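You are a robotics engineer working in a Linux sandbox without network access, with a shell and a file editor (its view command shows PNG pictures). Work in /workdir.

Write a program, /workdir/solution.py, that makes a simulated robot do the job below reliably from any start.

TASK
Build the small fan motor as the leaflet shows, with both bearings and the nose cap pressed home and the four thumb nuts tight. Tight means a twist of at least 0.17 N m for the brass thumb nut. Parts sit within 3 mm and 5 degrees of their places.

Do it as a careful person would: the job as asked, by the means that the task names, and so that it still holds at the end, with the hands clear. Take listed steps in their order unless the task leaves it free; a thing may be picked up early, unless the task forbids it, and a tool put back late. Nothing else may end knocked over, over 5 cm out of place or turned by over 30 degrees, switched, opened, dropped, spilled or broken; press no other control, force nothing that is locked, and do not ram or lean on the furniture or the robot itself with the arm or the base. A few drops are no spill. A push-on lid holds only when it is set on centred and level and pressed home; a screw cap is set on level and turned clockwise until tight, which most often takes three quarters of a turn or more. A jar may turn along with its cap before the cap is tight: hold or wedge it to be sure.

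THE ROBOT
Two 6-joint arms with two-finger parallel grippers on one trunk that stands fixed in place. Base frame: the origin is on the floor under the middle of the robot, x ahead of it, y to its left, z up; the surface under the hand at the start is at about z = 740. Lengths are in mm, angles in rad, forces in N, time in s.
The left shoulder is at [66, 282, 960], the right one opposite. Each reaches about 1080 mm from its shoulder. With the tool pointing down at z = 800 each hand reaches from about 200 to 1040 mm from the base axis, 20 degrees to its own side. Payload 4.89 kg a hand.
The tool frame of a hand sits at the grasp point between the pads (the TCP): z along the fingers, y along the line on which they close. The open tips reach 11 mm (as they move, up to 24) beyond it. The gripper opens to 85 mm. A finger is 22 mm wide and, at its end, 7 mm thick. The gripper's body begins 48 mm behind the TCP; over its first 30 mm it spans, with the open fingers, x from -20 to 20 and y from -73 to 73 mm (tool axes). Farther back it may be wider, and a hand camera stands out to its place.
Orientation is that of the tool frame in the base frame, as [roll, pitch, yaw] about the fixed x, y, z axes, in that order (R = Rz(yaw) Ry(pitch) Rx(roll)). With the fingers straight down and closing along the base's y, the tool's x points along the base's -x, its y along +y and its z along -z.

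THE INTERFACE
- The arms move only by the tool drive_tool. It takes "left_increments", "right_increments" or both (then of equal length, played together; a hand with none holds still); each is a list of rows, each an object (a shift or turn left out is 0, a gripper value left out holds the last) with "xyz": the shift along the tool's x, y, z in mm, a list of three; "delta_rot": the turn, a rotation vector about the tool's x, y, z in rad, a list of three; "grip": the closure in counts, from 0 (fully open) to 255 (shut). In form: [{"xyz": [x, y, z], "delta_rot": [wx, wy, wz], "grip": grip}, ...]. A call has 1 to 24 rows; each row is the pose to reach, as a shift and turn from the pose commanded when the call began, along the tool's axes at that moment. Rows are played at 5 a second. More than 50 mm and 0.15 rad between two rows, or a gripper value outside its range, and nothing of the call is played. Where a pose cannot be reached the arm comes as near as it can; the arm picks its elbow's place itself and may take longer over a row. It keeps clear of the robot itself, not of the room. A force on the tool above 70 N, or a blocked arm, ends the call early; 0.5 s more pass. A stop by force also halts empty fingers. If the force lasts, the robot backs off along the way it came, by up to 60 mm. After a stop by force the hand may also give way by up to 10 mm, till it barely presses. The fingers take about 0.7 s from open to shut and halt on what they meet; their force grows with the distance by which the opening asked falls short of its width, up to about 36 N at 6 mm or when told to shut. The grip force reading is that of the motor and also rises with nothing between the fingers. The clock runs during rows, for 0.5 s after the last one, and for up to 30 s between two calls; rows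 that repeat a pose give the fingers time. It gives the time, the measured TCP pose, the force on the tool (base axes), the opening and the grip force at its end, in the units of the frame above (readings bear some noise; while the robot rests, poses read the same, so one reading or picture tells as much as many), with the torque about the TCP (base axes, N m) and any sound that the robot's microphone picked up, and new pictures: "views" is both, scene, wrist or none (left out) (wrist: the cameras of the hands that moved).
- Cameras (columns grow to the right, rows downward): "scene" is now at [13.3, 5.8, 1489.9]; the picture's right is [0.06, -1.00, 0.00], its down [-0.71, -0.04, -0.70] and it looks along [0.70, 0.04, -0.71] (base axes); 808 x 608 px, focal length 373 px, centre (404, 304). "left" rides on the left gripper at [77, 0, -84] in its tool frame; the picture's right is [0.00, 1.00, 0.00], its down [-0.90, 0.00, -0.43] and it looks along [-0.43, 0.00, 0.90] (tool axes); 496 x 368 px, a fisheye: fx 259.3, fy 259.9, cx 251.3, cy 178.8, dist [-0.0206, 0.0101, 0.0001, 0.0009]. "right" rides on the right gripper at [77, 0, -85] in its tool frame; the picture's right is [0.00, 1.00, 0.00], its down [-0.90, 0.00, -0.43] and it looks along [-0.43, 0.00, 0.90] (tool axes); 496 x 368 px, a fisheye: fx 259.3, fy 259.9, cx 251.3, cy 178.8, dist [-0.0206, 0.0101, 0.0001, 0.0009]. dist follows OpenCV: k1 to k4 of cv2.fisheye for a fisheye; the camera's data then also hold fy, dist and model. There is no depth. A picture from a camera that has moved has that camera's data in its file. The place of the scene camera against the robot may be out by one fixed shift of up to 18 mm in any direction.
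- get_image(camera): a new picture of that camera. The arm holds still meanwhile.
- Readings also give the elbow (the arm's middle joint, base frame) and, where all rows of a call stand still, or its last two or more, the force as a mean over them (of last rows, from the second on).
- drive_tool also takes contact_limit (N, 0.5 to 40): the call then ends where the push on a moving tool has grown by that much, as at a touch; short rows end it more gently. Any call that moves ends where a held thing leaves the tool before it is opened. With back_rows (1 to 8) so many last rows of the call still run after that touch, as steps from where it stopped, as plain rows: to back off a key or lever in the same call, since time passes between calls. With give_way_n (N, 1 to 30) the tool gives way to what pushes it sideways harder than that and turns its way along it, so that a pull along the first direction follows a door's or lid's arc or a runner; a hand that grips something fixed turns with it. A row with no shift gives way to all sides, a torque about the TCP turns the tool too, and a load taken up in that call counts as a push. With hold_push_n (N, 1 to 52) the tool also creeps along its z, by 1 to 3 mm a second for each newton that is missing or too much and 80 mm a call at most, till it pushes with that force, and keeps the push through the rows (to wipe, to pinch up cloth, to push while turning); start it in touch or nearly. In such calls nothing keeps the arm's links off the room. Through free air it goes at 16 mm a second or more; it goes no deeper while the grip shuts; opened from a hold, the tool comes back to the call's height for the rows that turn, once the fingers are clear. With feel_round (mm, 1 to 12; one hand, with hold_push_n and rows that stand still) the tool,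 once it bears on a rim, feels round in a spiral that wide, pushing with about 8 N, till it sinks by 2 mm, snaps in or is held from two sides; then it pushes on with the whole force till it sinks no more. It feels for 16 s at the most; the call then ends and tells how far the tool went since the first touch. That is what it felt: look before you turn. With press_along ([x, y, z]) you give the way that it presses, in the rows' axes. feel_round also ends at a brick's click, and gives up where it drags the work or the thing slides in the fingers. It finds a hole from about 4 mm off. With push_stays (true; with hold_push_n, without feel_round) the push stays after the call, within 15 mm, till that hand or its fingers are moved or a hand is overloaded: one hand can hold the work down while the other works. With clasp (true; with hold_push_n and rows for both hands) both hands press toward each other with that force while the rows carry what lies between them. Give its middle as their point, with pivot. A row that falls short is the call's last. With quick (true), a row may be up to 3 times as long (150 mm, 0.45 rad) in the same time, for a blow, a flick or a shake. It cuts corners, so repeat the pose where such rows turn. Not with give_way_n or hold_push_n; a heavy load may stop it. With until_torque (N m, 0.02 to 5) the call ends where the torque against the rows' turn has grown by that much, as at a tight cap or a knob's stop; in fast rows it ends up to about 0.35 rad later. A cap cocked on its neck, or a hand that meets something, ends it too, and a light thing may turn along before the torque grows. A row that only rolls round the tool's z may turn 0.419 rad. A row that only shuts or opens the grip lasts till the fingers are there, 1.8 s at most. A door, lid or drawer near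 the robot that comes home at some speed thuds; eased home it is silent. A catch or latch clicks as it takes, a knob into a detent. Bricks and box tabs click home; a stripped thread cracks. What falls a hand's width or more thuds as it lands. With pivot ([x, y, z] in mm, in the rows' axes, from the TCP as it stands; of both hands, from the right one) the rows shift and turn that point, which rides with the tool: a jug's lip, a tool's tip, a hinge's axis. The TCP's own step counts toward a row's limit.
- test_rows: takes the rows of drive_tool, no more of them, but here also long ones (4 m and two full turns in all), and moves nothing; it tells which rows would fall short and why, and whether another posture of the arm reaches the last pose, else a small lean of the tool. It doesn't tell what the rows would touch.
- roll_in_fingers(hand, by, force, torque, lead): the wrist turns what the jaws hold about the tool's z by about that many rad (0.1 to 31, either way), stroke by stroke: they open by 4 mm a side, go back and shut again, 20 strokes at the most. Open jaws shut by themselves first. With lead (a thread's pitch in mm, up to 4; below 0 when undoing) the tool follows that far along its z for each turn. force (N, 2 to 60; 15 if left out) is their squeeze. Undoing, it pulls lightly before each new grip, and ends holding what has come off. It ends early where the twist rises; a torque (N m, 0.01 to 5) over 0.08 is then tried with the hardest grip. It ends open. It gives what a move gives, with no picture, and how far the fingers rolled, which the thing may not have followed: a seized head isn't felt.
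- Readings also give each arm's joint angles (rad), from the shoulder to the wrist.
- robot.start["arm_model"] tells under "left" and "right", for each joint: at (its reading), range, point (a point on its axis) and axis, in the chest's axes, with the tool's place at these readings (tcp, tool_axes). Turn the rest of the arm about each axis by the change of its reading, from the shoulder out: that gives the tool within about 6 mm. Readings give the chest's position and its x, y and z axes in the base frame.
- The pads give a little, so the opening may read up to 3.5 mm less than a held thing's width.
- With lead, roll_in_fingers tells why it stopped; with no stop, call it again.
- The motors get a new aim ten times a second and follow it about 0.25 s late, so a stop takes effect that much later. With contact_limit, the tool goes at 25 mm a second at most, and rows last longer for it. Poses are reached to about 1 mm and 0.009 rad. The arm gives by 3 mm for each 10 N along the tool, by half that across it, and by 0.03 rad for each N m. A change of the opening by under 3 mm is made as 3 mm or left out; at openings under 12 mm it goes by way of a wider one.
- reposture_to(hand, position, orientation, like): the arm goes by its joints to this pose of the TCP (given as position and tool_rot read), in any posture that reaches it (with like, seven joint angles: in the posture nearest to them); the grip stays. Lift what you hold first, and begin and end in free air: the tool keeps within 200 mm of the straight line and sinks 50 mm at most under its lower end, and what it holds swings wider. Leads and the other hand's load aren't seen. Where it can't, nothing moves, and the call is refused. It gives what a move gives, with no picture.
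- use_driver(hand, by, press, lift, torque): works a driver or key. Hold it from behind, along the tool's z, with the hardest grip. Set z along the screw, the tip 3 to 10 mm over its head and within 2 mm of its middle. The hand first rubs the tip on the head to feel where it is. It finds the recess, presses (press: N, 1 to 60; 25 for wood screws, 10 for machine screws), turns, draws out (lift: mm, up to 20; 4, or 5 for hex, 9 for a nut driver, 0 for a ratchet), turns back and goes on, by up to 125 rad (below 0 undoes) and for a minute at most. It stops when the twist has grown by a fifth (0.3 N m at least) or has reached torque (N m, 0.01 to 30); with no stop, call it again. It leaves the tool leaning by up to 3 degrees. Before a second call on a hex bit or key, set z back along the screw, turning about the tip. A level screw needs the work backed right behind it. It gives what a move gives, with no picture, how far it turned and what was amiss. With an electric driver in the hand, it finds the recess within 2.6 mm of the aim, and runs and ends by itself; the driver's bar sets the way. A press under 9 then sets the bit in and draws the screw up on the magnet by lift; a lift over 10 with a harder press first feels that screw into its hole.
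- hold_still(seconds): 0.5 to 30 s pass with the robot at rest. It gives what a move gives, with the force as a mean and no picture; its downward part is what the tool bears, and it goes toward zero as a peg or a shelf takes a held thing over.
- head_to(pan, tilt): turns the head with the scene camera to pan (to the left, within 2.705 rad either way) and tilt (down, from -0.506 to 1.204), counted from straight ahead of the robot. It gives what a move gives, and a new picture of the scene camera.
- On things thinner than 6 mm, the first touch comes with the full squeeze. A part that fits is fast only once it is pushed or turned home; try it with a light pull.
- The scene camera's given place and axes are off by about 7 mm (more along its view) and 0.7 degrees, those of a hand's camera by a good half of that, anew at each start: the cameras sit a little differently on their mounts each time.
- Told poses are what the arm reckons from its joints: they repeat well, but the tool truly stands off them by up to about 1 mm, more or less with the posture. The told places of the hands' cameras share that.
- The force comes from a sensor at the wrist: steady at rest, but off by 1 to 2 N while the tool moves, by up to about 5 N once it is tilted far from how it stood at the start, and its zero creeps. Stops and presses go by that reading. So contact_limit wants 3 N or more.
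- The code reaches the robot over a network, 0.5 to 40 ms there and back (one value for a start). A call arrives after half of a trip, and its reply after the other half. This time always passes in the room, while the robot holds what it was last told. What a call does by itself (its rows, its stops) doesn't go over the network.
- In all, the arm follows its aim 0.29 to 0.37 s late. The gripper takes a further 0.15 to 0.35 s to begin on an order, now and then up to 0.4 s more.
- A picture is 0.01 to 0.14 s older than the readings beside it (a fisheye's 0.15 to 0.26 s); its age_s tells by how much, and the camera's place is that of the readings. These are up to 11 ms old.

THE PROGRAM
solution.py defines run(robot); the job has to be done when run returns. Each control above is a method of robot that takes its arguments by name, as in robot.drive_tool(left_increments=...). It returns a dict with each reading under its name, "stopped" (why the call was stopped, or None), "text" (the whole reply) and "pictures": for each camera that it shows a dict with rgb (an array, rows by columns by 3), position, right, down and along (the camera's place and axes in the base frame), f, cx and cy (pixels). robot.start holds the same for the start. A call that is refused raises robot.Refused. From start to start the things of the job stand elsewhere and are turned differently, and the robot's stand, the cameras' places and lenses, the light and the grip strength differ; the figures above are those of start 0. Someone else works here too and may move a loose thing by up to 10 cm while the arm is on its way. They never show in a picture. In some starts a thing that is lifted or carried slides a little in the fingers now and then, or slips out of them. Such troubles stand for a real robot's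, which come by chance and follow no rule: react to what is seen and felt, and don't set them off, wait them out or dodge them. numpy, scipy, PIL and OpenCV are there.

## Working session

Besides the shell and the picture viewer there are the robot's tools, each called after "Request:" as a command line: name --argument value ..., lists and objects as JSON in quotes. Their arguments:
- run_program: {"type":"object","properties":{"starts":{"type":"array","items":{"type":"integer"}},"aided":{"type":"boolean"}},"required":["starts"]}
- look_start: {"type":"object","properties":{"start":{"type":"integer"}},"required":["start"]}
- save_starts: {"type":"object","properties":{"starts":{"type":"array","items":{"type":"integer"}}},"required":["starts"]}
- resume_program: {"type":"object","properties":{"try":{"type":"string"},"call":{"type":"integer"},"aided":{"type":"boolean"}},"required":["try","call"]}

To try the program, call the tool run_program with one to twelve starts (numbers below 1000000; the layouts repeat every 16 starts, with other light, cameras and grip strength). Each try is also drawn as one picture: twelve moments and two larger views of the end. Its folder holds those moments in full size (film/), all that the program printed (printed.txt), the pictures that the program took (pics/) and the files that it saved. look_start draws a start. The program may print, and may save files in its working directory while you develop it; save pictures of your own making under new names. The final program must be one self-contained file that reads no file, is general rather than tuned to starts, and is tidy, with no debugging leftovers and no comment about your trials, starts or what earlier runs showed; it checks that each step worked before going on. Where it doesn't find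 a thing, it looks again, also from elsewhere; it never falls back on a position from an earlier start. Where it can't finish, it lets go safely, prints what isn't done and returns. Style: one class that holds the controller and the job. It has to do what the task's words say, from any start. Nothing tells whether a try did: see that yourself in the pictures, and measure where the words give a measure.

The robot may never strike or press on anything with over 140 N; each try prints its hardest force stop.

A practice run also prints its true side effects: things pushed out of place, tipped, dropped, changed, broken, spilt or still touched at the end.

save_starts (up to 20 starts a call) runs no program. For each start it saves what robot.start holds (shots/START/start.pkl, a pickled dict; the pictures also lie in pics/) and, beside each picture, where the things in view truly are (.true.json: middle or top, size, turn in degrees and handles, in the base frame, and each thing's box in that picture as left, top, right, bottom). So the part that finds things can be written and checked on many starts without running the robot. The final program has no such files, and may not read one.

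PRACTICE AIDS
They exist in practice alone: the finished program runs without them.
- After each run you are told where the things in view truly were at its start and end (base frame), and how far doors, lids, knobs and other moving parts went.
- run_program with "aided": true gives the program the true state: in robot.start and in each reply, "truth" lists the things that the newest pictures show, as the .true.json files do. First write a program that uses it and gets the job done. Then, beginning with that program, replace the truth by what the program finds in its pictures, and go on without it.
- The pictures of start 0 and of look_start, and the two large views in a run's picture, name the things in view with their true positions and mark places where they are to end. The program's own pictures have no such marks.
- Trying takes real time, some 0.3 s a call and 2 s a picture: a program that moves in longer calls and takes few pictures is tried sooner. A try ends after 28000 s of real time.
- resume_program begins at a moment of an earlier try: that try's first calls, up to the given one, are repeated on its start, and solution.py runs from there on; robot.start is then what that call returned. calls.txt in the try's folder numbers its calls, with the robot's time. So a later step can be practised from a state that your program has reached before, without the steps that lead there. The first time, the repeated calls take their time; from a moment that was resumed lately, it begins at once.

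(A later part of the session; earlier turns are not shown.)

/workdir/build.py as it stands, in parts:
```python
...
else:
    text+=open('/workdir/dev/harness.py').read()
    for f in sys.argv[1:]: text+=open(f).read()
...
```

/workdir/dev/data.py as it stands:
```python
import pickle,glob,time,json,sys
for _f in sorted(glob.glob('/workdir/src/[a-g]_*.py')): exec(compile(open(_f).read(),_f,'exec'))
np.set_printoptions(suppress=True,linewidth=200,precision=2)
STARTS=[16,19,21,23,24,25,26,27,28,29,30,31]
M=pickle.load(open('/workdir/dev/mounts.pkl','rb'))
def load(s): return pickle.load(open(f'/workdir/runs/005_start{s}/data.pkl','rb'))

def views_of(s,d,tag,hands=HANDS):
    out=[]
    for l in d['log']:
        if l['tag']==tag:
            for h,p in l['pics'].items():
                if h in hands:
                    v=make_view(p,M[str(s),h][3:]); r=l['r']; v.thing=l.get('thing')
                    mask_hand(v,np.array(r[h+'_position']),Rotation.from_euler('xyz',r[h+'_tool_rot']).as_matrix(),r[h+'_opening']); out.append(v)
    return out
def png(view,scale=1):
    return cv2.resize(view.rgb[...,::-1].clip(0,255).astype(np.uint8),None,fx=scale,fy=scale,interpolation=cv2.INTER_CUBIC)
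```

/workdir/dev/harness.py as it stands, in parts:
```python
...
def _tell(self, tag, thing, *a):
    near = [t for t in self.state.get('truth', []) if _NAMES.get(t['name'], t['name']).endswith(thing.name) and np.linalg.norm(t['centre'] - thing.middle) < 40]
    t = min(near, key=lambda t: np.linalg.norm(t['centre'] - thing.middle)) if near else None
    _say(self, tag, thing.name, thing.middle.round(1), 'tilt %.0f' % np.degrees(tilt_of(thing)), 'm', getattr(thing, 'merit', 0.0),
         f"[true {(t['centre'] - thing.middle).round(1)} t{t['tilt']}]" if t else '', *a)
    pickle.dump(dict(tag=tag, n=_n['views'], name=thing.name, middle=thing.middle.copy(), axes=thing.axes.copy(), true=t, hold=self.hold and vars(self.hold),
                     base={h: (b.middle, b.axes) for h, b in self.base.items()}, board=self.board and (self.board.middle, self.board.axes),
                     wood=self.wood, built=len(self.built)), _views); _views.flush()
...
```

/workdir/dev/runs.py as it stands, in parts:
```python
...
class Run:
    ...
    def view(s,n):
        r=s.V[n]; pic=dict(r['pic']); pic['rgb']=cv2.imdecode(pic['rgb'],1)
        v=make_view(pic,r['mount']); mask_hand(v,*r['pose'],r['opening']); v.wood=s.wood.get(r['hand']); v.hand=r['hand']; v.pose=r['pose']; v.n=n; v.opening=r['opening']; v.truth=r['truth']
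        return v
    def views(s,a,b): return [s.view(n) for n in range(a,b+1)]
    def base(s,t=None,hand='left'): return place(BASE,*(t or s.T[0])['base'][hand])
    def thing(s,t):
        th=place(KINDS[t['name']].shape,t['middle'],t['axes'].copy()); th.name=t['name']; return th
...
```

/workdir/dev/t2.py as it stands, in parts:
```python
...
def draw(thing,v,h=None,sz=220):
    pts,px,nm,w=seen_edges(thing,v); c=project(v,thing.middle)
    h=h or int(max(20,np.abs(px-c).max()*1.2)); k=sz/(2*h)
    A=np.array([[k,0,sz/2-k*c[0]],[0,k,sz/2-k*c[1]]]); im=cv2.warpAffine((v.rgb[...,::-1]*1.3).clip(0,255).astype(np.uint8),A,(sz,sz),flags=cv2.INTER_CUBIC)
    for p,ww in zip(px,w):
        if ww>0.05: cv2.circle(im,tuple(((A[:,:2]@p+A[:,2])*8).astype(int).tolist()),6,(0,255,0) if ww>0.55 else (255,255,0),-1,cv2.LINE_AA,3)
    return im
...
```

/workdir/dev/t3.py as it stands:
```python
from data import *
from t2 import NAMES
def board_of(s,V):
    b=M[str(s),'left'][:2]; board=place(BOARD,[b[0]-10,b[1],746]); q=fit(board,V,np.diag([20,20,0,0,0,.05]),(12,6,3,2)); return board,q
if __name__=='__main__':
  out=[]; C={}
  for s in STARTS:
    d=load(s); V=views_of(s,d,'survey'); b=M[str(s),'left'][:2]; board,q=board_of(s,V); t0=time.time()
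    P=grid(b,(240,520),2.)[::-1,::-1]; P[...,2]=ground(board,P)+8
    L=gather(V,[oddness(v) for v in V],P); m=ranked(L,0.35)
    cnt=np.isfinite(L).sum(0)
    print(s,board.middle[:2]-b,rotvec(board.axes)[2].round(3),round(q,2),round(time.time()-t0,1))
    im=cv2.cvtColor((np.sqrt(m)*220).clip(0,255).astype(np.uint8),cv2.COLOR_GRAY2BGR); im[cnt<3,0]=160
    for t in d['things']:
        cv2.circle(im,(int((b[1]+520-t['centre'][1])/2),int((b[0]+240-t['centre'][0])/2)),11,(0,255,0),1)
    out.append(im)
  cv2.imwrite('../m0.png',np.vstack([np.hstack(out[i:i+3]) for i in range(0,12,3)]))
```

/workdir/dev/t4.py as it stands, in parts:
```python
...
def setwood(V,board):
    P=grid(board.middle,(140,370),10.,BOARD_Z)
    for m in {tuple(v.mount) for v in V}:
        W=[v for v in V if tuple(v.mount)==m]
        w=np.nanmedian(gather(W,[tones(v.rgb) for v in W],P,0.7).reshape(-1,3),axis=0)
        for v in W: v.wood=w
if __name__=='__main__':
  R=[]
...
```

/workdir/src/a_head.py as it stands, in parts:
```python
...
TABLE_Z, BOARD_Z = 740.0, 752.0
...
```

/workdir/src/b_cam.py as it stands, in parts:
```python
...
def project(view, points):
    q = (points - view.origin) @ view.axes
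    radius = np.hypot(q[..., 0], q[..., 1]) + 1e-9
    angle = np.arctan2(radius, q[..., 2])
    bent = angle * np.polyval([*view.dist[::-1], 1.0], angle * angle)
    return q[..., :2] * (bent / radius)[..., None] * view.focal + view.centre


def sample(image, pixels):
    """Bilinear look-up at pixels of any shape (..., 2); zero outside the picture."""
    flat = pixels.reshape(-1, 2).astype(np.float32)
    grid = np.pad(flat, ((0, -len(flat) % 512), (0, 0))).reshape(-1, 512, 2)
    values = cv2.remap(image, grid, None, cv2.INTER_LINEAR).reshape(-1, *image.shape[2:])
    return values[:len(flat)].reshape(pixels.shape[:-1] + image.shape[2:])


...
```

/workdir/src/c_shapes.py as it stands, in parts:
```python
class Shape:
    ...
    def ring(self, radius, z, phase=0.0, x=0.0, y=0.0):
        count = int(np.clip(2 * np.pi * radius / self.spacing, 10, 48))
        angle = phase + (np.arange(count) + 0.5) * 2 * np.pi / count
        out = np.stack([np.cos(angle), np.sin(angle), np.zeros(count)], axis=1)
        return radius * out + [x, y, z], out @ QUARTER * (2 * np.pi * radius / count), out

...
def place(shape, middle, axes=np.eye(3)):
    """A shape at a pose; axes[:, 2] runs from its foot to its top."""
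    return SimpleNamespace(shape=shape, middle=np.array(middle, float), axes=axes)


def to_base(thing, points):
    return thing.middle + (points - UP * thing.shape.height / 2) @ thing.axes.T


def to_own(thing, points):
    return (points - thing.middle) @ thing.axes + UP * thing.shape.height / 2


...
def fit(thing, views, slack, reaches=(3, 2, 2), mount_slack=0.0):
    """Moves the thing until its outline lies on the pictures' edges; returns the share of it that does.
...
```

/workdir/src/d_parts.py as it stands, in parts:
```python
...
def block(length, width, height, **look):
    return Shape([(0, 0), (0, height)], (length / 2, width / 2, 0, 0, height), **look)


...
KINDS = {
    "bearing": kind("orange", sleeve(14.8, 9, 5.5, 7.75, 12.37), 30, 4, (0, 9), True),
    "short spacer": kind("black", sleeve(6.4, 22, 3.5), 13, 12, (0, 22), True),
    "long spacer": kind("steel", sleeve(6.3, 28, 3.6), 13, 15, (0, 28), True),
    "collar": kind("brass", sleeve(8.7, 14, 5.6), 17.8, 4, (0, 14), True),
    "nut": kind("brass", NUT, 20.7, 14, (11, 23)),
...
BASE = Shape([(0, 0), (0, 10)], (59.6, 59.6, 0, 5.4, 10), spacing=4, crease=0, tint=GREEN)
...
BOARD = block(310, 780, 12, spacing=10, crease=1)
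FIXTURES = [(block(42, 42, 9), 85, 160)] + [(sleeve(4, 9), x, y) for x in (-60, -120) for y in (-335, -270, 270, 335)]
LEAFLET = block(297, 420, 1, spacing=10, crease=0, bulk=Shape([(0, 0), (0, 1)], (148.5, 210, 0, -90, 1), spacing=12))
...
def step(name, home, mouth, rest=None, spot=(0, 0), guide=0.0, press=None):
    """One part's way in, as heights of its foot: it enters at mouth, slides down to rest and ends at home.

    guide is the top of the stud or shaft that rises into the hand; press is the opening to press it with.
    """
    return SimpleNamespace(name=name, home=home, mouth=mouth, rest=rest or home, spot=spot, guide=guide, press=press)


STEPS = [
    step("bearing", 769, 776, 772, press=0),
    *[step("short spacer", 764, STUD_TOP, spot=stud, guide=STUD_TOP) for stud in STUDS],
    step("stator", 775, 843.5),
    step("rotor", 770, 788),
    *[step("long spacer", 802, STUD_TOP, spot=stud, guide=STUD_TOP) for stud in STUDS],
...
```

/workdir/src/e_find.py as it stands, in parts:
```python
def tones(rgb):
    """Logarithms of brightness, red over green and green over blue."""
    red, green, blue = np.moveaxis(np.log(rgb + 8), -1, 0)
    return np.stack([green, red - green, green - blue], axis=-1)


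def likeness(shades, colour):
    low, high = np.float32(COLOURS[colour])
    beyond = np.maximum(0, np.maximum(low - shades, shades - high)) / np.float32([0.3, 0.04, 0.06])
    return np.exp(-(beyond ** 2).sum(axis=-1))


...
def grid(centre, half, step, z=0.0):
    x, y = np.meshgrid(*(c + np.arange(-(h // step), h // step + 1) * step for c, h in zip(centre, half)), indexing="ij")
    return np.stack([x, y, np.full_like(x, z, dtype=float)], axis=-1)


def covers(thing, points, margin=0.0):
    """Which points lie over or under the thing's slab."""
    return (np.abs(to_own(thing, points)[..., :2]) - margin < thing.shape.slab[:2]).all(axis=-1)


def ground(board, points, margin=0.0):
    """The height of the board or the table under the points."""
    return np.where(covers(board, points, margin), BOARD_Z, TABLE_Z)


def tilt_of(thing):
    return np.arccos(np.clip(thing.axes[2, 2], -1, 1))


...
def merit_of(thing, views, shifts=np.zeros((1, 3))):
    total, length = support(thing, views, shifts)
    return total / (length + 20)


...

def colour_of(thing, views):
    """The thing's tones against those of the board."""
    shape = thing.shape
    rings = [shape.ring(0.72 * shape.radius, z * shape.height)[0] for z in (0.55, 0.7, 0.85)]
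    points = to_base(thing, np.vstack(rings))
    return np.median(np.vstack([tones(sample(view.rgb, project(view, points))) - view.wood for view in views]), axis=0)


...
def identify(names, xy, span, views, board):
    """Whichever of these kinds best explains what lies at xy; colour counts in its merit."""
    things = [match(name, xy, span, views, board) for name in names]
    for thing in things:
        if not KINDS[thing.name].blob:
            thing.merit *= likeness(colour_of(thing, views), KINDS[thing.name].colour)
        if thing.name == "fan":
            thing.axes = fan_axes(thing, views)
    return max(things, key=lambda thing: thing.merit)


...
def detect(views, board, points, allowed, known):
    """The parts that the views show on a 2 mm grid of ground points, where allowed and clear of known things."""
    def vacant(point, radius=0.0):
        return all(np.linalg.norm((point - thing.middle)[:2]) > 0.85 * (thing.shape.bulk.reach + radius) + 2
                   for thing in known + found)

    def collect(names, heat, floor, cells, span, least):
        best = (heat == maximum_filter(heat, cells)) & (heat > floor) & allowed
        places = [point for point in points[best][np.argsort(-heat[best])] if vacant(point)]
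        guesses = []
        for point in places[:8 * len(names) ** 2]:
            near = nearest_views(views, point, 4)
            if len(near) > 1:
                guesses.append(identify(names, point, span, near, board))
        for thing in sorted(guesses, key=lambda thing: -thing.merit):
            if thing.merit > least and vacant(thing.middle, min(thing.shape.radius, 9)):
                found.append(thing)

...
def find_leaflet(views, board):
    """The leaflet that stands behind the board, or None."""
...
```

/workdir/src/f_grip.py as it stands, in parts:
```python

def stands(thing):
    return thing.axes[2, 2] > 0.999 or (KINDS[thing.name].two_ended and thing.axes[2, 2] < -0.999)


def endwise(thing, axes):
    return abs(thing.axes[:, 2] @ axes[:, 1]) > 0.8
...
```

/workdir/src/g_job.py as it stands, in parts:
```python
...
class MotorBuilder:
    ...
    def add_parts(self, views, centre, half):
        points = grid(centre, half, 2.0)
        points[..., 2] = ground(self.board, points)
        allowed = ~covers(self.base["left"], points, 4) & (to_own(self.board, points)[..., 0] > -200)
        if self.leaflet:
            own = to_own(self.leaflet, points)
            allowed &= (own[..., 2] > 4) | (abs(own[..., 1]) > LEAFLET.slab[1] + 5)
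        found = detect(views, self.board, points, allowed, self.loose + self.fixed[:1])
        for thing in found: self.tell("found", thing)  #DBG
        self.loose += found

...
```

View /workdir/m0.png

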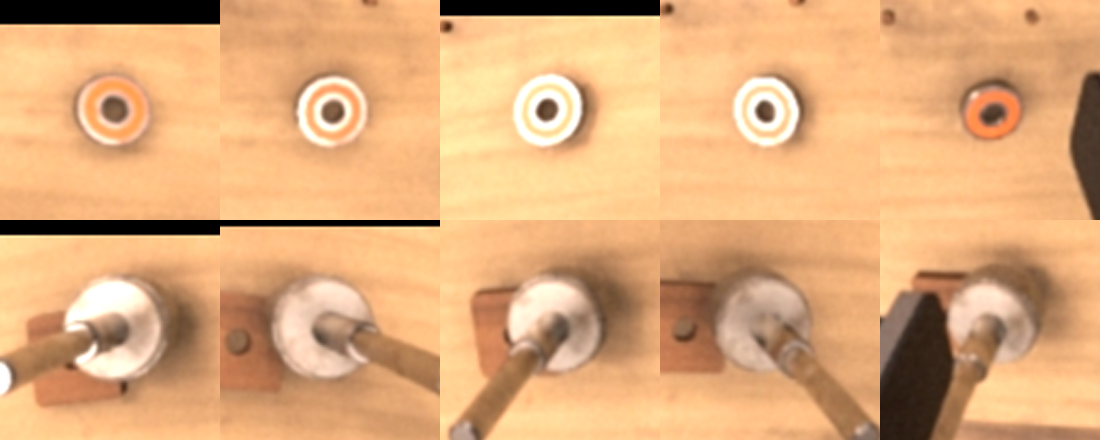

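```bash
cd /workdir/dev; cat t14.py; cat > u2.py <<'E'
import pickle,numpy as np
L=pickle.load(open('layouts.pkl','rb'))
print(type(L), list(L)[:3]); 
k=list(L)[0]; print(str(L[k])[:600])
E
python3 u2.py; tail -22 ../runs/012_start6/log.txt | cut -c1-200; grep " hold " ../runs/012_start14/log.txt | cut -c1-100 | head -50
```

```text
from data import *
from t3 import board_of
from t4 import setwood
out={}
for s in STARTS[int(sys.argv[1])::2]:
    d=load(s); V=views_of(s,d,'survey'); b=M[str(s),'left'][:2]; board,q=board_of(s,V); t0=time.time(); setwood(V,board)
    lf=find_leaflet(V,board); base=place(BASE,[*b,757])
    fixed=[place(sh,to_base(board,np.array([*sp,12+sh.height/2])),board.axes) for sh,*sp in FIXTURES]
    P=grid(b,(230,510),2.); P[...,2]=ground(board,P)
    own=to_own(lf,P); ok=~covers(base,P,4)&(P[...,0]>b[0]-210)&((own[...,2]>4)|(abs(own[...,1])>215))
    T=detect(V,board,P,ok,fixed[:1])
    print(s,round(time.time()-t0),{n:[round(float(t.merit),2) for t in T if t.name==n] for n in KINDS},flush=True)
    out[s]=dict(b=b,board=(board.middle,board.axes),lf=(lf.middle,lf.axes),T=[(t.name,t.middle,t.axes,t.merit) for t in T])
pickle.dump(out,open(f'D{sys.argv[1]}.pkl','wb'))
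<class 'dict'> [0, 1, 2]
[{'name': 'short spacer', 'centre': [685.0, 375.0, 763.0], 'size': [13.0, 13.0, 22.0], 'yaw': 110.0, 'tilt': 0, 'foot_top_z': [752.0, 774.0], 'box': [519, 151, 529, 160]}, {'name': 'long spacer', 'centre': [770.0, -263.0, 766.0], 'size': [13.0, 13.0, 28.0], 'yaw': -95.0, 'tilt': 0, 'foot_top_z': [752.0, 780.0], 'box': [226, 187, 237, 204]}, {'name': 'short spacer', 'centre': [775.0, 340.0, 763.0], 'size': [13.0, 13.0, 22.0], 'yaw': -101.0, 'tilt': 0, 'foot_top_z': [752.0, 774.0], 'box': [501, 186, 510, 197]}, {'name': 'long spacer', 'centre': [636.0, -61.0, 754.0], 'size': [13.0, 13.0, 28.0], 
c363 v182 t1643 at part cap [ 745.  -177.1  763.5] tilt 0 m 0.77  [ 0.18  0.34 -0.4 ] [0.55]
c364 v182 t1645 held name=cap middle=[ 0.22 -0.   16.8 ] axes=[[-1.  0. -0.]| [ 0.  1.  0.]| [ 0.  0. -1.]] width=22 lean=0.00 twist=0.00 21.30 43.90
c365 v183 t1647 hold cap [-0.16  0.    0.04] -0.00 0.42 0.42 0.59
c365 v183 t1647 carried cap [ 744.8 -176.9  788.4] tilt 0 m 0.00 
c366 v184 t1651 hold cap [-0.52  0.    0.28] -0.01 0.33 0.34 0.45
c366 v184 t1651 carried cap [609.8  77.4 919.9] tilt 0 m 0.00 
c366 v184 t1651 base [0.24 0.46 0.  ] -0.05 0.70
c368 v184 t1654 mouth cap [610.2  77.5 913.4] tilt 0 m 0.00  [ 0.05  0.01 -0.  ] 0.00
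c370 v184 t1657 STOP stopped in row 5 (right hand): the force on the tool changed by as much as was asked; the commanded pose now l [610.5  78.  923.1] (0.10 0.70 -0.10) 21.30
c370 v184 t1657 lowered 894.80 888.50 (0.10 0.70 -0.10)
c372 v184 t1659 STOP stopped in row 4 (right hand): the force on the tool changed by as much as was asked; the commanded pose now l [610.6  78.2 923. ] (0.20 0.30 0.10) 21.30
c372 v184 t1659 lowered 894.70 888.50 (0.20 0.30 0.10)
c373 v184 t1662 STOP stopped in row 5 (right hand): it sank and bears again, or is held from two sides; the commanded pose is now t [611.   79.  915.4] (-0.10 0.50 0.20) 21.30
c373 v184 t1662 FELT [610.82  79.1  887.1 ] st touch: [0.3, 0.9, -7.3]|chest position: [0.0, 0.2, 959.9]|chest axes: [[1.0, 0.0, 0.0001], [0.0, 1.0, 0.0], [-0.0001, 0.0, 1.0]]|head pan, tilt: [0.115, 
c374 v184 t1663 STOP stopped in row 3 (right hand): the force on the tool changed by as much as was asked; the commanded pose now l [611.   79.  915.4] (0.10 -0.10 -0.10) 21.30
c374 v184 t1663 lowered 887.10 888.50 (0.10 -0.10 -0.10)
c378 v184 t1671 STOP stopped in row 7 (right hand): the force on the tool changed by as much as was asked; the commanded pose now l [610.3  78.1 934.2] (-1.00 -0.60 0.60) 0.00
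c379 v184 t1673 press 20 0.09 (-4.20 -3.60 19.40)
c380 v184 t1675 press 37 0.09 (-6.60 -3.80 36.70)
c381 v184 t1677 OFF AIM [  0.4   0.3 -12.1]
c382 v184 t1678 OFF AIM [-0.1 -0.1 -7.7]
c382 v185 t1678 confirm cap [610.3  77.5 898.5] tilt 0 m 0.00  0.52 27.06
c37 v43 t135 hold bearing [-0.16  0.   -0.21] -0.00 0.64 0.63 0.72
c38 v44 t139 hold bearing [-0.49  0.    0.5 ] 0.01 0.72 0.72 0.76
c57 v50 t185 hold short spacer [-0.69  0.   -0.17] -0.01 0.24 0.30 0.55
c58 v51 t189 hold short spacer [-0.13  0.   -0.1 ] 0.00 0.20 0.21 0.61
c72 v57 t228 hold short spacer [-0.38  0.   -0.01] -0.02 0.33 0.34 0.60
c73 v58 t232 hold short spacer [-0.51  0.    0.02] -0.02 0.30 0.34 0.55
c87 v64 t270 hold short spacer [-0.51  0.   -0.  ] -0.02 0.32 0.34 0.59
c88 v65 t275 hold short spacer [-0.41  0.   -0.03] -0.00 0.23 0.26 0.49
c103 v71 t319 hold short spacer [-0.36  0.    0.11] -0.01 0.31 0.32 0.60
c115 v76 t355 hold short spacer [-0.4  -0.    0.02] -0.01 0.30 0.30 0.56
c116 v77 t359 hold short spacer [-0.62  0.   -0.18] -0.01 0.24 0.31 0.51
c131 v83 t399 hold stator [-1.35  0.   -0.58] -0.00 0.25 0.63 0.66
c132 v84 t402 hold stator [-0.91  0.   -0.15] 0.00 0.40 0.66 0.69
c147 v90 t444 hold rotor [0.03 0.   0.38] -0.02 0.55 0.56 0.68
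c148 v91 t447 hold rotor [-0.99  0.    0.02] -0.01 0.41 0.49 0.63
c161 v97 t482 hold long spacer [-0.5   0.   -0.16] -0.01 0.31 0.32 0.55
c162 v98 t487 hold long spacer [-0.17  0.    0.  ] 0.00 0.25 0.24 0.55
c175 v104 t524 hold long spacer [-0.35 -0.    0.09] -0.00 0.28 0.29 0.75
c188 v109 t564 hold long spacer [-0.74  0.   -0.25] 0.00 0.20 0.28 0.63
c189 v110 t568 hold long spacer [-0.32  0.   -0.09] -0.02 0.30 0.30 0.66
c203 v116 t608 hold long spacer [-0.41 -0.    0.02] 0.00 0.31 0.34 0.63
c204 v117 t612 hold long spacer [-0.16 -0.    0.06] 0.01 0.19 0.22 0.60
c217 v123 t654 hold long spacer [-0.15  0.   -0.08] -0.01 0.26 0.24 0.42
c218 v124 t658 hold long spacer [-0.46 -0.   -0.22] -0.01 0.24 0.23 0.52
c231 v130 t694 hold plate [-0.9   0.    0.02] -0.01 0.38 0.53 0.53
c232 v131 t697 hold plate [-1.28  0.   -0.46] -0.01 0.21 0.50 0.63
c246 v137 t736 hold bearing [-0.59 -0.   -0.02] -0.01 0.70 0.70 0.74
c247 v138 t740 hold bearing [-0.3   0.   -0.06] -0.01 0.66 0.67 0.74
c267 v144 t788 hold nut [-0.51  0.    0.01] 0.00 0.45 0.45 0.79
c268 v145 t792 hold nut [-0.37  0.   -0.14] -0.00 0.45 0.46 0.71
c285 v151 t999 hold nut [-0.35  0.    0.46] 0.00 0.45 0.45 0.66
c297 v156 t1034 hold nut [-0.44 -0.   -0.06] 0.01 0.48 0.47 0.72
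c298 v157 t1037 hold nut [-0.64  0.   -0.11] 0.01 0.42 0.44 0.52
c316 v163 t1231 hold nut [-0.44  0.    0.13] 0.00 0.46 0.48 0.65
c317 v164 t1236 hold nut [-0.4   0.   -0.08] -0.00 0.39 0.40 0.66
c334 v170 t1442 hold nut [-0.24 -0.    0.28] 0.01 0.42 0.42 0.71
c335 v171 t1446 hold nut [-0.37  0.    0.1 ] 0.00 0.43 0.43 0.46
c353 v177 t1656 hold collar [-0.15  0.    0.19] 0.02 0.37 0.36 0.49
c354 v178 t1661 hold collar [-0.36  0.    0.07] 0.01 0.26 0.29 0.59
c368 v184 t1698 hold fan [0.05 0.   0.04] 0.01 0.27 0.27 0.54
c369 v185 t1701 hold fan [-0.21  0.    0.26] -0.00 0.26 0.26 0.54
c382 v191 t1733 hold cap [-0.86  0.   -0.24] -0.01 0.30 0.43 0.68
c383 v192 t1737 hold cap [-0.65  0.    0.15] -0.01 0.33 0.36 0.60
```

```bash
cd /workdir/dev; cat > u2.py <<'E'
import pickle,numpy as np
L=pickle.load(open('layouts.pkl','rb'))
M=pickle.load(open('mounts.pkl','rb'))
for k,ts in L.items():
    b=[M[str(s),'left'][:2] for s in (16+k,) if (str(s),'left') in M]
    odd=[(t['name'],t['centre'],t['tilt'],t['foot_top_z']) for t in ts if t['tilt']==0 and t['foot_top_z'][0] not in (740,752)]
    rot=[t['centre'] for t in ts if t['name']=='cage rotor']
    print(k,b and b[0].round(),rot,odd)
E
python3 u2.py
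```

```text
0 [810.  30.] [[826.0, 155.0, 815.0]] []
1 [] [[703.0, 145.0, 815.0]] []
2 [] [[773.0, 167.0, 815.0]] []
3 [661.  30.] [[763.0, 137.0, 815.0]] []
4 [] [[663.0, 30.0, 815.0]] []
5 [ 710. -121.] [[813.0, -149.0, 815.0]] []
6 [] [[711.0, 208.0, 815.0]] []
7 [710. -70.] [[713.0, 111.0, 815.0]] []
8 [660. -20.] [[686.0, 118.0, 815.0]] []
9 [810. -20.] [[652.0, -30.0, 815.0]] []
10 [ 710. -120.] [[583.0, -69.0, 815.0]] []
11 [610.  30.] [[643.0, 166.0, 815.0]] []
12 [810.  30.] [[847.0, 216.0, 815.0]] []
13 [659. -21.] [[689.0, 103.0, 815.0]] []
14 [810.  30.] [[700.0, -10.0, 815.0]] []
15 [ 760. -120.] [[717.0, 17.0, 815.0]] []
```

```bash
cd /workdir; python3 - <<'E'
import re
def sub(f,a,b,n=1):
    s=open(f).read(); assert s.count(a)>=1,(f,a); open(f,'w').write(s.replace(a,b) if n==0 else s.replace(a,b,n))
sub('src/d_parts.py','''FIXTURES = [(block(42, 42, 9), 85, 160)] + ''','''BLOCK_SPOT = (85, 160)
FIXTURES = [(block(41, 41, 8), *BLOCK_SPOT)] + ''')
sub('src/e_find.py','''    """The height of the board or the table under the points."""
    return np.where(covers(board, points, margin), BOARD_Z, TABLE_Z)
''','''    """The height of the table, the board or its block under the points."""
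    on_block = (np.abs(to_own(board, points)[..., :2] - BLOCK_SPOT) - margin < 20).all(axis=-1)
    return np.where(covers(board, points, margin), BOARD_Z + 8 * on_block, TABLE_Z)
''')
sub('src/e_find.py','''def colour_of(thing, views):
    """The thing's tones against those of the board."""
    shape = thing.shape
    rings = [shape.ring(0.72 * shape.radius, z * shape.height)[0] for z in (0.55, 0.7, 0.85)]
    points = to_base(thing, np.vstack(rings))
    return np.median(np.vstack([tones(sample(view.rgb, project(view, points))) - view.wood for view in views]), axis=0)
''','''def colour_fit(thing, views):
    """How well the thing's colour suits its kind, in the best of the views, for others may show glare."""
    shape = thing.shape
    rings = [shape.ring(0.72 * shape.radius, z * shape.height)[0] for z in (0.55, 0.7, 0.85)]
    points = to_base(thing, np.vstack(rings))
    shades = np.array([tones(sample(view.rgb, project(view, points))) - view.wood for view in views])
    return likeness(np.median(shades, axis=1), KINDS[thing.name].colour).max()
''')
sub('src/e_find.py','''thing.merit *= likeness(colour_of(thing, views), KINDS[thing.name].colour)''','''thing.merit *= 0.4 + 0.6 * colour_fit(thing, views)''')
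sub('src/g_job.py','self.loose + self.fixed[:1])','self.loose)')
E
cd dev; cat > u3.py <<'E'
# survey regression on the old dataset and on recorded runs
from runs import *
from t3 import board_of
from t4 import setwood
NEED={n:sum(s.name==n for s in STEPS) for n in KINDS}
def report(tag,T,t0):
    s=''
    for n in KINDS:
        m=sorted([round(float(t.merit),2) for t in T if t.name==n],reverse=True)
        s+=f" {n[:5]}:{min(m[:NEED[n]]) if len(m)>=NEED[n] else 'MISSING'}"+(f"|{m[NEED[n]]}x{len(m)-NEED[n]}" if len(m)>NEED[n] else '')
    print(tag,round(time.time()-t0),s,flush=True)
def job(s):
    t0=time.time()
    if isinstance(s,int):
        d=load(s); V=views_of(s,d,'survey'); b=M[str(s),'left'][:2]; board,q=board_of(s,V); setwood(V,board); base=place(BASE,[*b,757])
    else:
        r=Run(s); V=r.views(15,38); board=r.board; base=r.base()
    lf=find_leaflet(V,board)
    P=grid(board.middle+[25,0,0],(230,530),2.); P[...,2]=ground(board,P)
    own=to_own(lf,P); ok=~covers(base,P,4)&(to_own(board,P)[...,0]>-200)&((own[...,2]>4)|(abs(own[...,1])>215))
    T=detect(V,board,P,ok,[]); report(s,T,t0)
    pickle.dump([(t.name,t.middle,t.axes,t.merit) for t in T],open(f'/tmp/det_{s}.pkl','wb'))
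if __name__=='__main__':
    for s in sys.argv[1:]: job(int(s) if s.isdigit() else s)
E
export OMP_NUM_THREADS=1 OPENBLAS_NUM_THREADS=1
(python3 u3.py 012_start2 16 19 21 23 24 25 012_start14 > o0.txt 2>&1 &) ; python3 u3.py 012_start6 26 27 28 29 30 31 > o1.txt 2>&1; sleep 45; cat o0.txt o1.txt
```

```text
012_start2 48  beari:0.84|0.36x1 short:0.75 long :0.55|0.32x5 colla:0.75 nut:0.74 cap:0.77 fan:0.58 stato:0.69 plate:0.85 rotor:0.6
16 60  beari:0.69|0.39x2 short:0.72 long :0.56|0.25x1 colla:0.76 nut:0.68 cap:0.66|0.39x3 fan:0.44 stato:0.71 plate:0.82 rotor:0.62
19 56  beari:0.74|0.41x3 short:0.6 long :0.55|0.3x2 colla:0.61 nut:0.71 cap:0.46|0.39x4 fan:0.48 stato:0.71 plate:0.81 rotor:0.61
21 56  beari:0.8|0.44x2 short:0.59 long :0.42 colla:0.76 nut:0.7 cap:0.57 fan:0.48 stato:0.72 plate:0.83 rotor:0.56
23 42  beari:0.73|0.37x3 short:0.71 long :0.38 colla:0.75 nut:0.53 cap:0.82 fan:0.5 stato:0.7 plate:0.82 rotor:0.61
24 50  beari:0.5|0.27x4 short:0.49 long :0.69|0.28x3 colla:0.75|0.32x1 nut:0.73 cap:0.64|0.31x1 fan:0.52 stato:0.68 plate:0.83 rotor:0.58
25 56  beari:0.53|0.45x2 short:0.5 long :0.64|0.29x3 colla:0.79 nut:0.67 cap:0.82|0.25x1 fan:0.51 stato:0.71 plate:0.79 rotor:0.62
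012_start14 46  beari:0.8|0.34x1 short:0.63 long :0.64|0.31x3 colla:0.75 nut:0.69 cap:0.83 fan:0.54 stato:0.72 plate:0.84 rotor:0.59
012_start6 45  beari:0.84|0.52x1 short:0.74 long :0.59|0.28x3 colla:0.78 nut:0.72 cap:0.81 fan:0.56 stato:0.71 plate:0.81 rotor:0.59
26 53  beari:0.59|0.44x3 short:0.64 long :0.66|0.3x3 colla:0.75 nut:0.75 cap:0.78|0.34x3 fan:0.49 stato:0.69 plate:0.84 rotor:0.62
27 62  beari:0.86|0.3x5 short:0.71 long :0.73|0.3x3 colla:0.77 nut:0.52 cap:0.82|0.39x3 fan:0.51 stato:0.7 plate:0.84 rotor:0.6
28 49  beari:0.79|0.35x2 short:0.73 long :0.39|0.27x2 colla:0.78 nut:0.7 cap:0.67|0.34x4 fan:0.47 stato:0.72 plate:0.77 rotor:0.54
29 55  beari:0.79|0.37x6 short:0.7 long :0.65|0.26x1 colla:0.78 nut:0.64 cap:0.59 fan:0.49 stato:0.64 plate:0.67 rotor:0.58
30 66  beari:0.79|0.36x1 short:0.6 long :0.65|0.29x3 colla:0.79 nut:0.69 cap:0.83|0.36x2 fan:0.51 stato:0.7 plate:0.83 rotor:0.63
31 58  beari:0.78|0.49x2 short:0.7 long :0.64|0.25x1 colla:0.72 nut:0.56 cap:0.82 fan:0.5 stato:0.69 plate:0.83 rotor:0.59
```

```bash
cd /workdir/dev; cat > u4.py <<'E'
from runs import *
from t3 import board_of
from t4 import setwood
NEED={n:sum(s.name==n for s in STEPS) for n in KINDS}
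ims=[]
for s in ['012_start2','012_start6','012_start14']+STARTS:
    T=pickle.load(open(f'/tmp/det_{s}.pkl','rb'))
    if isinstance(s,int): b=M[str(s),'left'][:2]; V=None
    else: r=Run(s); b=r.base().middle[:2]
    for n in KINDS:
        m=sorted([t for t in T if t[0]==n],key=lambda t:-t[3])
        for t in m[NEED[n]:]:
            if t[3]>0.33:
                print(s,n,(t[1]-[b[0]-10,b[1],0]).round(),round(float(t[3]),2),round(np.degrees(np.arccos(t[2][2,2]))))
E
python3 u4.py
```

```text
012_start2 bearing [ 69. 152. 770.] 0.36 89
012_start6 bearing [ 69. 161. 770.] 0.52 89
012_start14 bearing [ 69. 151. 775.] 0.34 90
16 bearing [ 68. 160. 775.] 0.39 90
16 cap [-166.   -3.  751.] 0.39 90
16 cap [-166. -147.  751.] 0.35 90
19 bearing [ 68. 163. 775.] 0.41 90
19 cap [-167. -204.  754.] 0.39 88
19 cap [-168.  326.  750.] 0.36 74
19 cap [-167.  -98.  756.] 0.35 91
21 bearing [ 67. 152. 770.] 0.44 82
23 bearing [ 68. 164. 775.] 0.37 90
23 bearing [ 86. 179. 778.] 0.34 71
25 bearing [ 69. 163. 769.] 0.45 89
26 bearing [ 67. 152. 770.] 0.44 84
26 cap [-168. -293.  748.] 0.34 70
26 cap [-168. -321.  750.] 0.33 74
27 cap [-166.  -86.  751.] 0.39 90
27 cap [-166. -296.  751.] 0.36 90
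27 cap [-167.  271.  751.] 0.35 90
28 bearing [ 77. 140. 775.] 0.35 79
28 cap [-168.  336.  750.] 0.34 75
29 bearing [-159.  130.  755.] 0.37 90
30 bearing [ 68. 153. 775.] 0.36 90
30 cap [-168. -145.  750.] 0.36 72
31 bearing [ 66. 162. 771.] 0.49 80
```

```bash
cd /workdir; cat > dev/ed.py <<'E'
def sub(f,a,b):
    f='/workdir/src/'+f; s=open(f).read(); assert s.count(a)==1,(f,s.count(a),a); open(f,'w').write(s.replace(a,b))
def between(f,a,b,new):
    f='/workdir/src/'+f; s=open(f).read(); assert s.count(a)==1,(f,s.count(a),a); i=s.index(a); j=s.index(b,i+len(a)) if b else len(s); open(f,'w').write(s[:i]+new+s[j:])
E
cd dev; python3 - <<'E'
from ed import *
sub('e_find.py','in the best of the views, for others may show glare','in the two best views, for others may show glare')
sub('e_find.py','return likeness(np.median(shades, axis=1), KINDS[thing.name].colour).max()','return np.sort(likeness(np.median(shades, axis=1), KINDS[thing.name].colour))[-2:].mean()')
sub('e_find.py','0.4 + 0.6 * colour_fit','0.2 + 0.8 * colour_fit')
sub('e_find.py','''            if thing.merit > least and vacant(thing.middle, min(thing.shape.radius, 9)):
''','''            perched = not stands(thing) and ground(board, thing.middle, 3) > BOARD_Z
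            if thing.merit > least and not perched and vacant(thing.middle, min(thing.shape.radius, 9)):
''')
sub('f_grip.py','''def stands(thing):
    return thing.axes[2, 2] > 0.999 or (KINDS[thing.name].two_ended and thing.axes[2, 2] < -0.999)


''','')
sub('e_find.py','''def tilt_of(thing):
    return np.arccos(np.clip(thing.axes[2, 2], -1, 1))
''','''def stands(thing):
    return thing.axes[2, 2] > 0.999 or (KINDS[thing.name].two_ended and thing.axes[2, 2] < -0.999)
''')
s=open('harness.py').read()
s=s.replace("np.degrees(tilt_of(thing))","np.degrees(np.arccos(np.clip(thing.axes[2, 2], -1, 1)))")
s=s.replace("""t{self.state['time_s']:.0f}\"""","""t{self.state['time_s']:.0f} r{time.time() - _n['t0']:.0f}\"""")
s=s.replace("""            r = v(**kw); _n['calls'] += 1; return r""","""            r = v(**kw); _n['calls'] += 1
            for key in r:
                if 'sound' in key.lower() and r[key]: print('   SOUND', _n['calls'], r[key], file=_log, flush=True)
            if _n['calls'] == 3: print('KEYS', list(r), file=_log)
            return r""")
open('harness.py','w').write(s)
E
grep -n tilt_of ../src/*.py
export OMP_NUM_THREADS=1 OPENBLAS_NUM_THREADS=1
(python3 u3.py 012_start2 16 19 21 23 24 25 012_start14 > o0.txt 2>&1 &) ; (python3 u3.py 012_start6 26 27 28 29 30 31 > o1.txt 2>&1 &) ; grep -rhi -o ".\{60\}sound.\{80\}" ../runs/0*/printed.txt | head -5;  grep -rhi -o ".\{0,60\}\(heard\|click\|thud\).\{0,80\}" ../runs/0*/printed.txt ../runs/012*/log.txt | head -5
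```

```text
, 0.0], [-0.0001, 0.0, 1.0]]|head pan, tilt: [0.115, 0.864]|heard: snap|stopped in row 5 (right hand): it sank and bears again, or is held from t
```

```bash
cd /workdir/dev; cat > u5.py <<'E'
from runs import *
TB={'012_start2':(710,-20),'012_start6':(610,79),'012_start14':(810,30)}
for run in TB:
    r=Run(run); E=[]
    for t in r.T:
        if t['tag']=='carried' and t['true'] is not None and t['middle'][2]>850 and np.linalg.norm(t['middle'][:2]-TB[run])<60 and t['name']!='fan':
            v=r.view(t['n']); th=r.thing(t); p,ax=v.pose
            b=r.base(t,v.hand); db=np.array(TB[run])-b.middle[:2]
            m0=th.middle.copy(); fit(th,[v],block_diag(ax[:,::2],ax[:,1:2]*0.03),(5,3,2,2))
            a=(np.r_[(t['true']['centre']-m0)[:2]-db,0]@ax)[:2]; c=(np.r_[(t['true']['centre']-th.middle)[:2]-db,0]@ax)[:2]
            E.append([*a,*c,t['true']['centre'][2]-m0[2],t['true']['centre'][2]-th.middle[2]])
    E=np.array(E); print(run,len(E),'mean',E.mean(0),'sd',E.std(0))
E
python3 u5.py; sleep 240; cat o0.txt o1.txt
```

```text
012_start2 6 mean [-0.06  0.16 -0.07  0.16 -0.12  0.01] sd [0.3  0.18 0.24 0.18 0.36 0.58]
012_start6 15 mean [-0.17 -0.02 -0.06 -0.01  0.01  0.01] sd [0.47 0.36 0.37 0.36 0.42 0.53]
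012_start14 19 mean [ 0.35 -0.15  0.85 -0.15  0.1   0.06] sd [0.55 0.44 0.5  0.44 0.34 0.39]
012_start2 53  beari:0.84 short:0.75 long :0.55|0.32x5 colla:0.75 nut:0.74 cap:0.77 fan:0.58 stato:0.69 plate:0.85 rotor:0.6
16 60  beari:0.69 short:0.72 long :0.56 colla:0.76 nut:0.68 cap:0.66|0.26x1 fan:0.44 stato:0.71 plate:0.82 rotor:0.62
19 49  beari:0.74 short:0.6 long :0.55|0.3x3 colla:0.61 nut:0.71 cap:0.46|0.36x3 fan:0.48 stato:0.71 plate:0.81 rotor:0.61
21 61  beari:0.8 short:0.59 long :0.42 colla:0.76 nut:0.7 cap:0.57 fan:0.48 stato:0.72 plate:0.83 rotor:0.56
012_start6 48  beari:0.84 short:0.74 long :0.59|0.26x2 colla:0.78 nut:0.72 cap:0.81 fan:0.56 stato:0.71 plate:0.81 rotor:0.59
26 55  beari:0.59 short:0.64 long :0.66|0.3x2 colla:0.75 nut:0.75 cap:0.78|0.33x1 fan:0.49 stato:0.69 plate:0.84 rotor:0.62
27 55  beari:0.86 short:0.71 long :0.73|0.3x3 colla:0.77 nut:0.52 cap:0.82 fan:0.51 stato:0.7 plate:0.84 rotor:0.6
28 53  beari:0.79 short:0.73 long :0.39|0.27x2 colla:0.78 nut:0.7 cap:0.67|0.34x1 fan:0.47 stato:0.72 plate:0.77 rotor:0.54
```

```bash
cd /workdir/dev; cat > u6.py <<'E'
from runs import *
def seat(base,step,foot):
    sh=KINDS[step.name].shape; m=base.middle+base.axes@[*step.spot,0]; t=place(sh,[*m[:2],foot+sh.height/2],base.axes); t.name=step.name; return t
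shifts=np.vstack([grid((0,0),(1,1),1.0,z).reshape(-1,3) for z in (-1,0,1)])
ims=[]
for run in sys.argv[1:]:
    r=Run(run); C=[t for t in r.T if t['tag']=='confirm']; row=[]
    for i,t in enumerate(C):
        v=r.view(t['n']); base=r.base(t,v.hand); st=STEPS[t['built']-1]
        pos=merit_of(seat(base,st,st.home),[v],shifts).max()
        high=[merit_of(seat(base,st,st.home+h),[v],shifts).max() for h in (3,6,12)]
        neg=[]
        for u in C[max(i-2,0):i]:
            w=r.view(u['n']); neg.append(merit_of(seat(r.base(u,w.hand),st,st.home),[w],shifts).max())
        print(run,st.name,'pos %.2f'%pos,'high',np.array(high),'neg',np.array(neg))
        row.append(draw(seat(base,st,st.home),v,None,180))
    if len(row)==20: ims+= [np.hstack(row[:7]),np.hstack(row[7:14]),np.hstack(row[14:]+row[-1:])]
cv2.imwrite('../m0.png',np.vstack(ims))
E
python3 u6.py 012_start6 012_start14; cat o0.txt o1.txt | tail -n 20 | cut -c1-150
```

```text
012_start6 bearing pos 0.80 high [0.78 0.74 0.61] neg []
012_start6 short spacer pos 0.46 high [0.47 0.43 0.24] neg [0.04]
012_start6 short spacer pos 0.45 high [0.45 0.41 0.25] neg [-0.01 -0.  ]
012_start6 short spacer pos 0.43 high [0.43 0.41 0.26] neg [-0.01  0.03]
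012_start6 short spacer pos 0.44 high [0.43 0.42 0.27] neg [ 0.05 -0.  ]
012_start6 stator pos 0.63 high [0.63 0.5  0.23] neg [0.1  0.08]
012_start6 rotor pos 0.60 high [0.59 0.55 0.46] neg [0.14 0.17]
012_start6 long spacer pos 0.43 high [0.41 0.39 0.19] neg [0.14 0.2 ]
012_start6 long spacer pos 0.26 high [0.27 0.22 0.14] neg [0.01 0.09]
012_start6 long spacer pos 0.44 high [0.42 0.41 0.25] neg [0.08 0.17]
012_start6 long spacer pos 0.37 high [0.37 0.33 0.23] neg [-0.03  0.  ]
012_start6 plate pos 0.48 high [0.49 0.4  0.21] neg [0.12 0.24]
012_start6 bearing pos 0.53 high [0.53 0.52 0.34] neg [0.12 0.29]
012_start6 nut pos 0.65 high [0.64 0.55 0.25] neg [0.11 0.13]
012_start6 nut pos 0.62 high [0.61 0.52 0.25] neg [0.02 0.  ]
012_start6 nut pos 0.63 high [0.62 0.56 0.29] neg [0.07 0.17]
012_start6 nut pos 0.64 high [0.63 0.59 0.29] neg [0.07 0.02]
012_start6 collar pos 0.37 high [0.38 0.28 0.16] neg [0.2  0.25]
012_start6 fan pos 0.25 high [0.21 0.07 0.05] neg [0.01 0.07]
012_start6 cap pos 0.52 high [0.51 0.48 0.29] neg [-0.07  0.02]
012_start14 bearing pos 0.79 high [0.76 0.74 0.61] neg []
012_start14 short spacer pos 0.45 high [0.45 0.44 0.29] neg [0.03]
012_start14 short spacer pos 0.47 high [0.46 0.41 0.2 ] neg [-0.02  0.03]
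012_start14 short spacer pos 0.49 high [0.49 0.47 0.2 ] neg [-0.01  0.02]
012_start14 short spacer pos 0.44 high [0.45 0.37 0.18] neg [0.02 0.01]
012_start14 stator pos 0.60 high [0.59 0.51 0.26] neg [-0.03  0.07]
012_start14 rotor pos 0.59 high [0.57 0.53 0.44] neg [0.12 0.13]
012_start14 long spacer pos 0.47 high [0.47 0.44 0.22] neg [0.06 0.13]
012_start14 long spacer pos 0.33 high [0.32 0.3  0.2 ] neg [-0.05  0.09]
012_start14 long spacer pos 0.43 high [0.42 0.39 0.22] neg [0.04 0.18]
012_start14 long spacer pos 0.34 high [0.34 0.31 0.19] neg [-0.02  0.  ]
012_start14 plate pos 0.52 high [0.49 0.44 0.26] neg [0.12 0.26]
012_start14 bearing pos 0.54 high [0.55 0.53 0.34] neg [0.19 0.28]
012_start14 nut pos 0.63 high [0.63 0.6  0.2 ] neg [0.04 0.06]
012_start14 nut pos 0.60 high [0.59 0.52 0.29] neg [0.05 0.  ]
012_start14 nut pos 0.63 high [0.63 0.56 0.26] neg [0.09 0.09]
012_start14 nut pos 0.64 high [0.65 0.58 0.27] neg [0.03 0.03]
012_start14 collar pos 0.38 high [0.38 0.32 0.14] neg [0.23 0.18]
012_start14 fan pos 0.27 high [0.23 0.04 0.05] neg [0.03 0.13]
012_start14 cap pos 0.49 high [0.49 0.46 0.27] neg [-0.11  0.03]
012_start2 53  beari:0.84 short:0.75 long :0.55|0.32x5 colla:0.75 nut:0.74 cap:0.77 fan:0.58 stato:0.69 plate:0.85 rotor:0.6
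16 60  beari:0.69 short:0.72 long :0.56 colla:0.76 nut:0.68 cap:0.66|0.26x1 fan:0.44 stato:0.71 plate:0.82 rotor:0.62
19 49  beari:0.74 short:0.6 long :0.55|0.3x3 colla:0.61 nut:0.71 cap:0.46|0.36x3 fan:0.48 stato:0.71 plate:0.81 rotor:0.61
21 61  beari:0.8 short:0.59 long :0.42 colla:0.76 nut:0.7 cap:0.57 fan:0.48 stato:0.72 plate:0.83 rotor:0.56
23 48  beari:0.73 short:0.71 long :0.38 colla:0.75 nut:0.53 cap:0.82 fan:0.5 stato:0.7 plate:0.82 rotor:0.61
012_start6 48  beari:0.84 short:0.74 long :0.59|0.26x2 colla:0.78 nut:0.72 cap:0.81 fan:0.56 stato:0.71 plate:0.81 rotor:0.59
26 55  beari:0.59 short:0.64 long :0.66|0.3x2 colla:0.75 nut:0.75 cap:0.78|0.33x1 fan:0.49 stato:0.69 plate:0.84 rotor:0.62
27 55  beari:0.86 short:0.71 long :0.73|0.3x3 colla:0.77 nut:0.52 cap:0.82 fan:0.51 stato:0.7 plate:0.84 rotor:0.6
28 53  beari:0.79 short:0.73 long :0.39|0.27x2 colla:0.78 nut:0.7 cap:0.67|0.34x1 fan:0.47 stato:0.72 plate:0.77 rotor:0.54
29 61  beari:0.79|0.32x1 short:0.7 long :0.65|0.26x1 colla:0.78 nut:0.64 cap:0.59 fan:0.49 stato:0.64 plate:0.67 rotor:0.58
```

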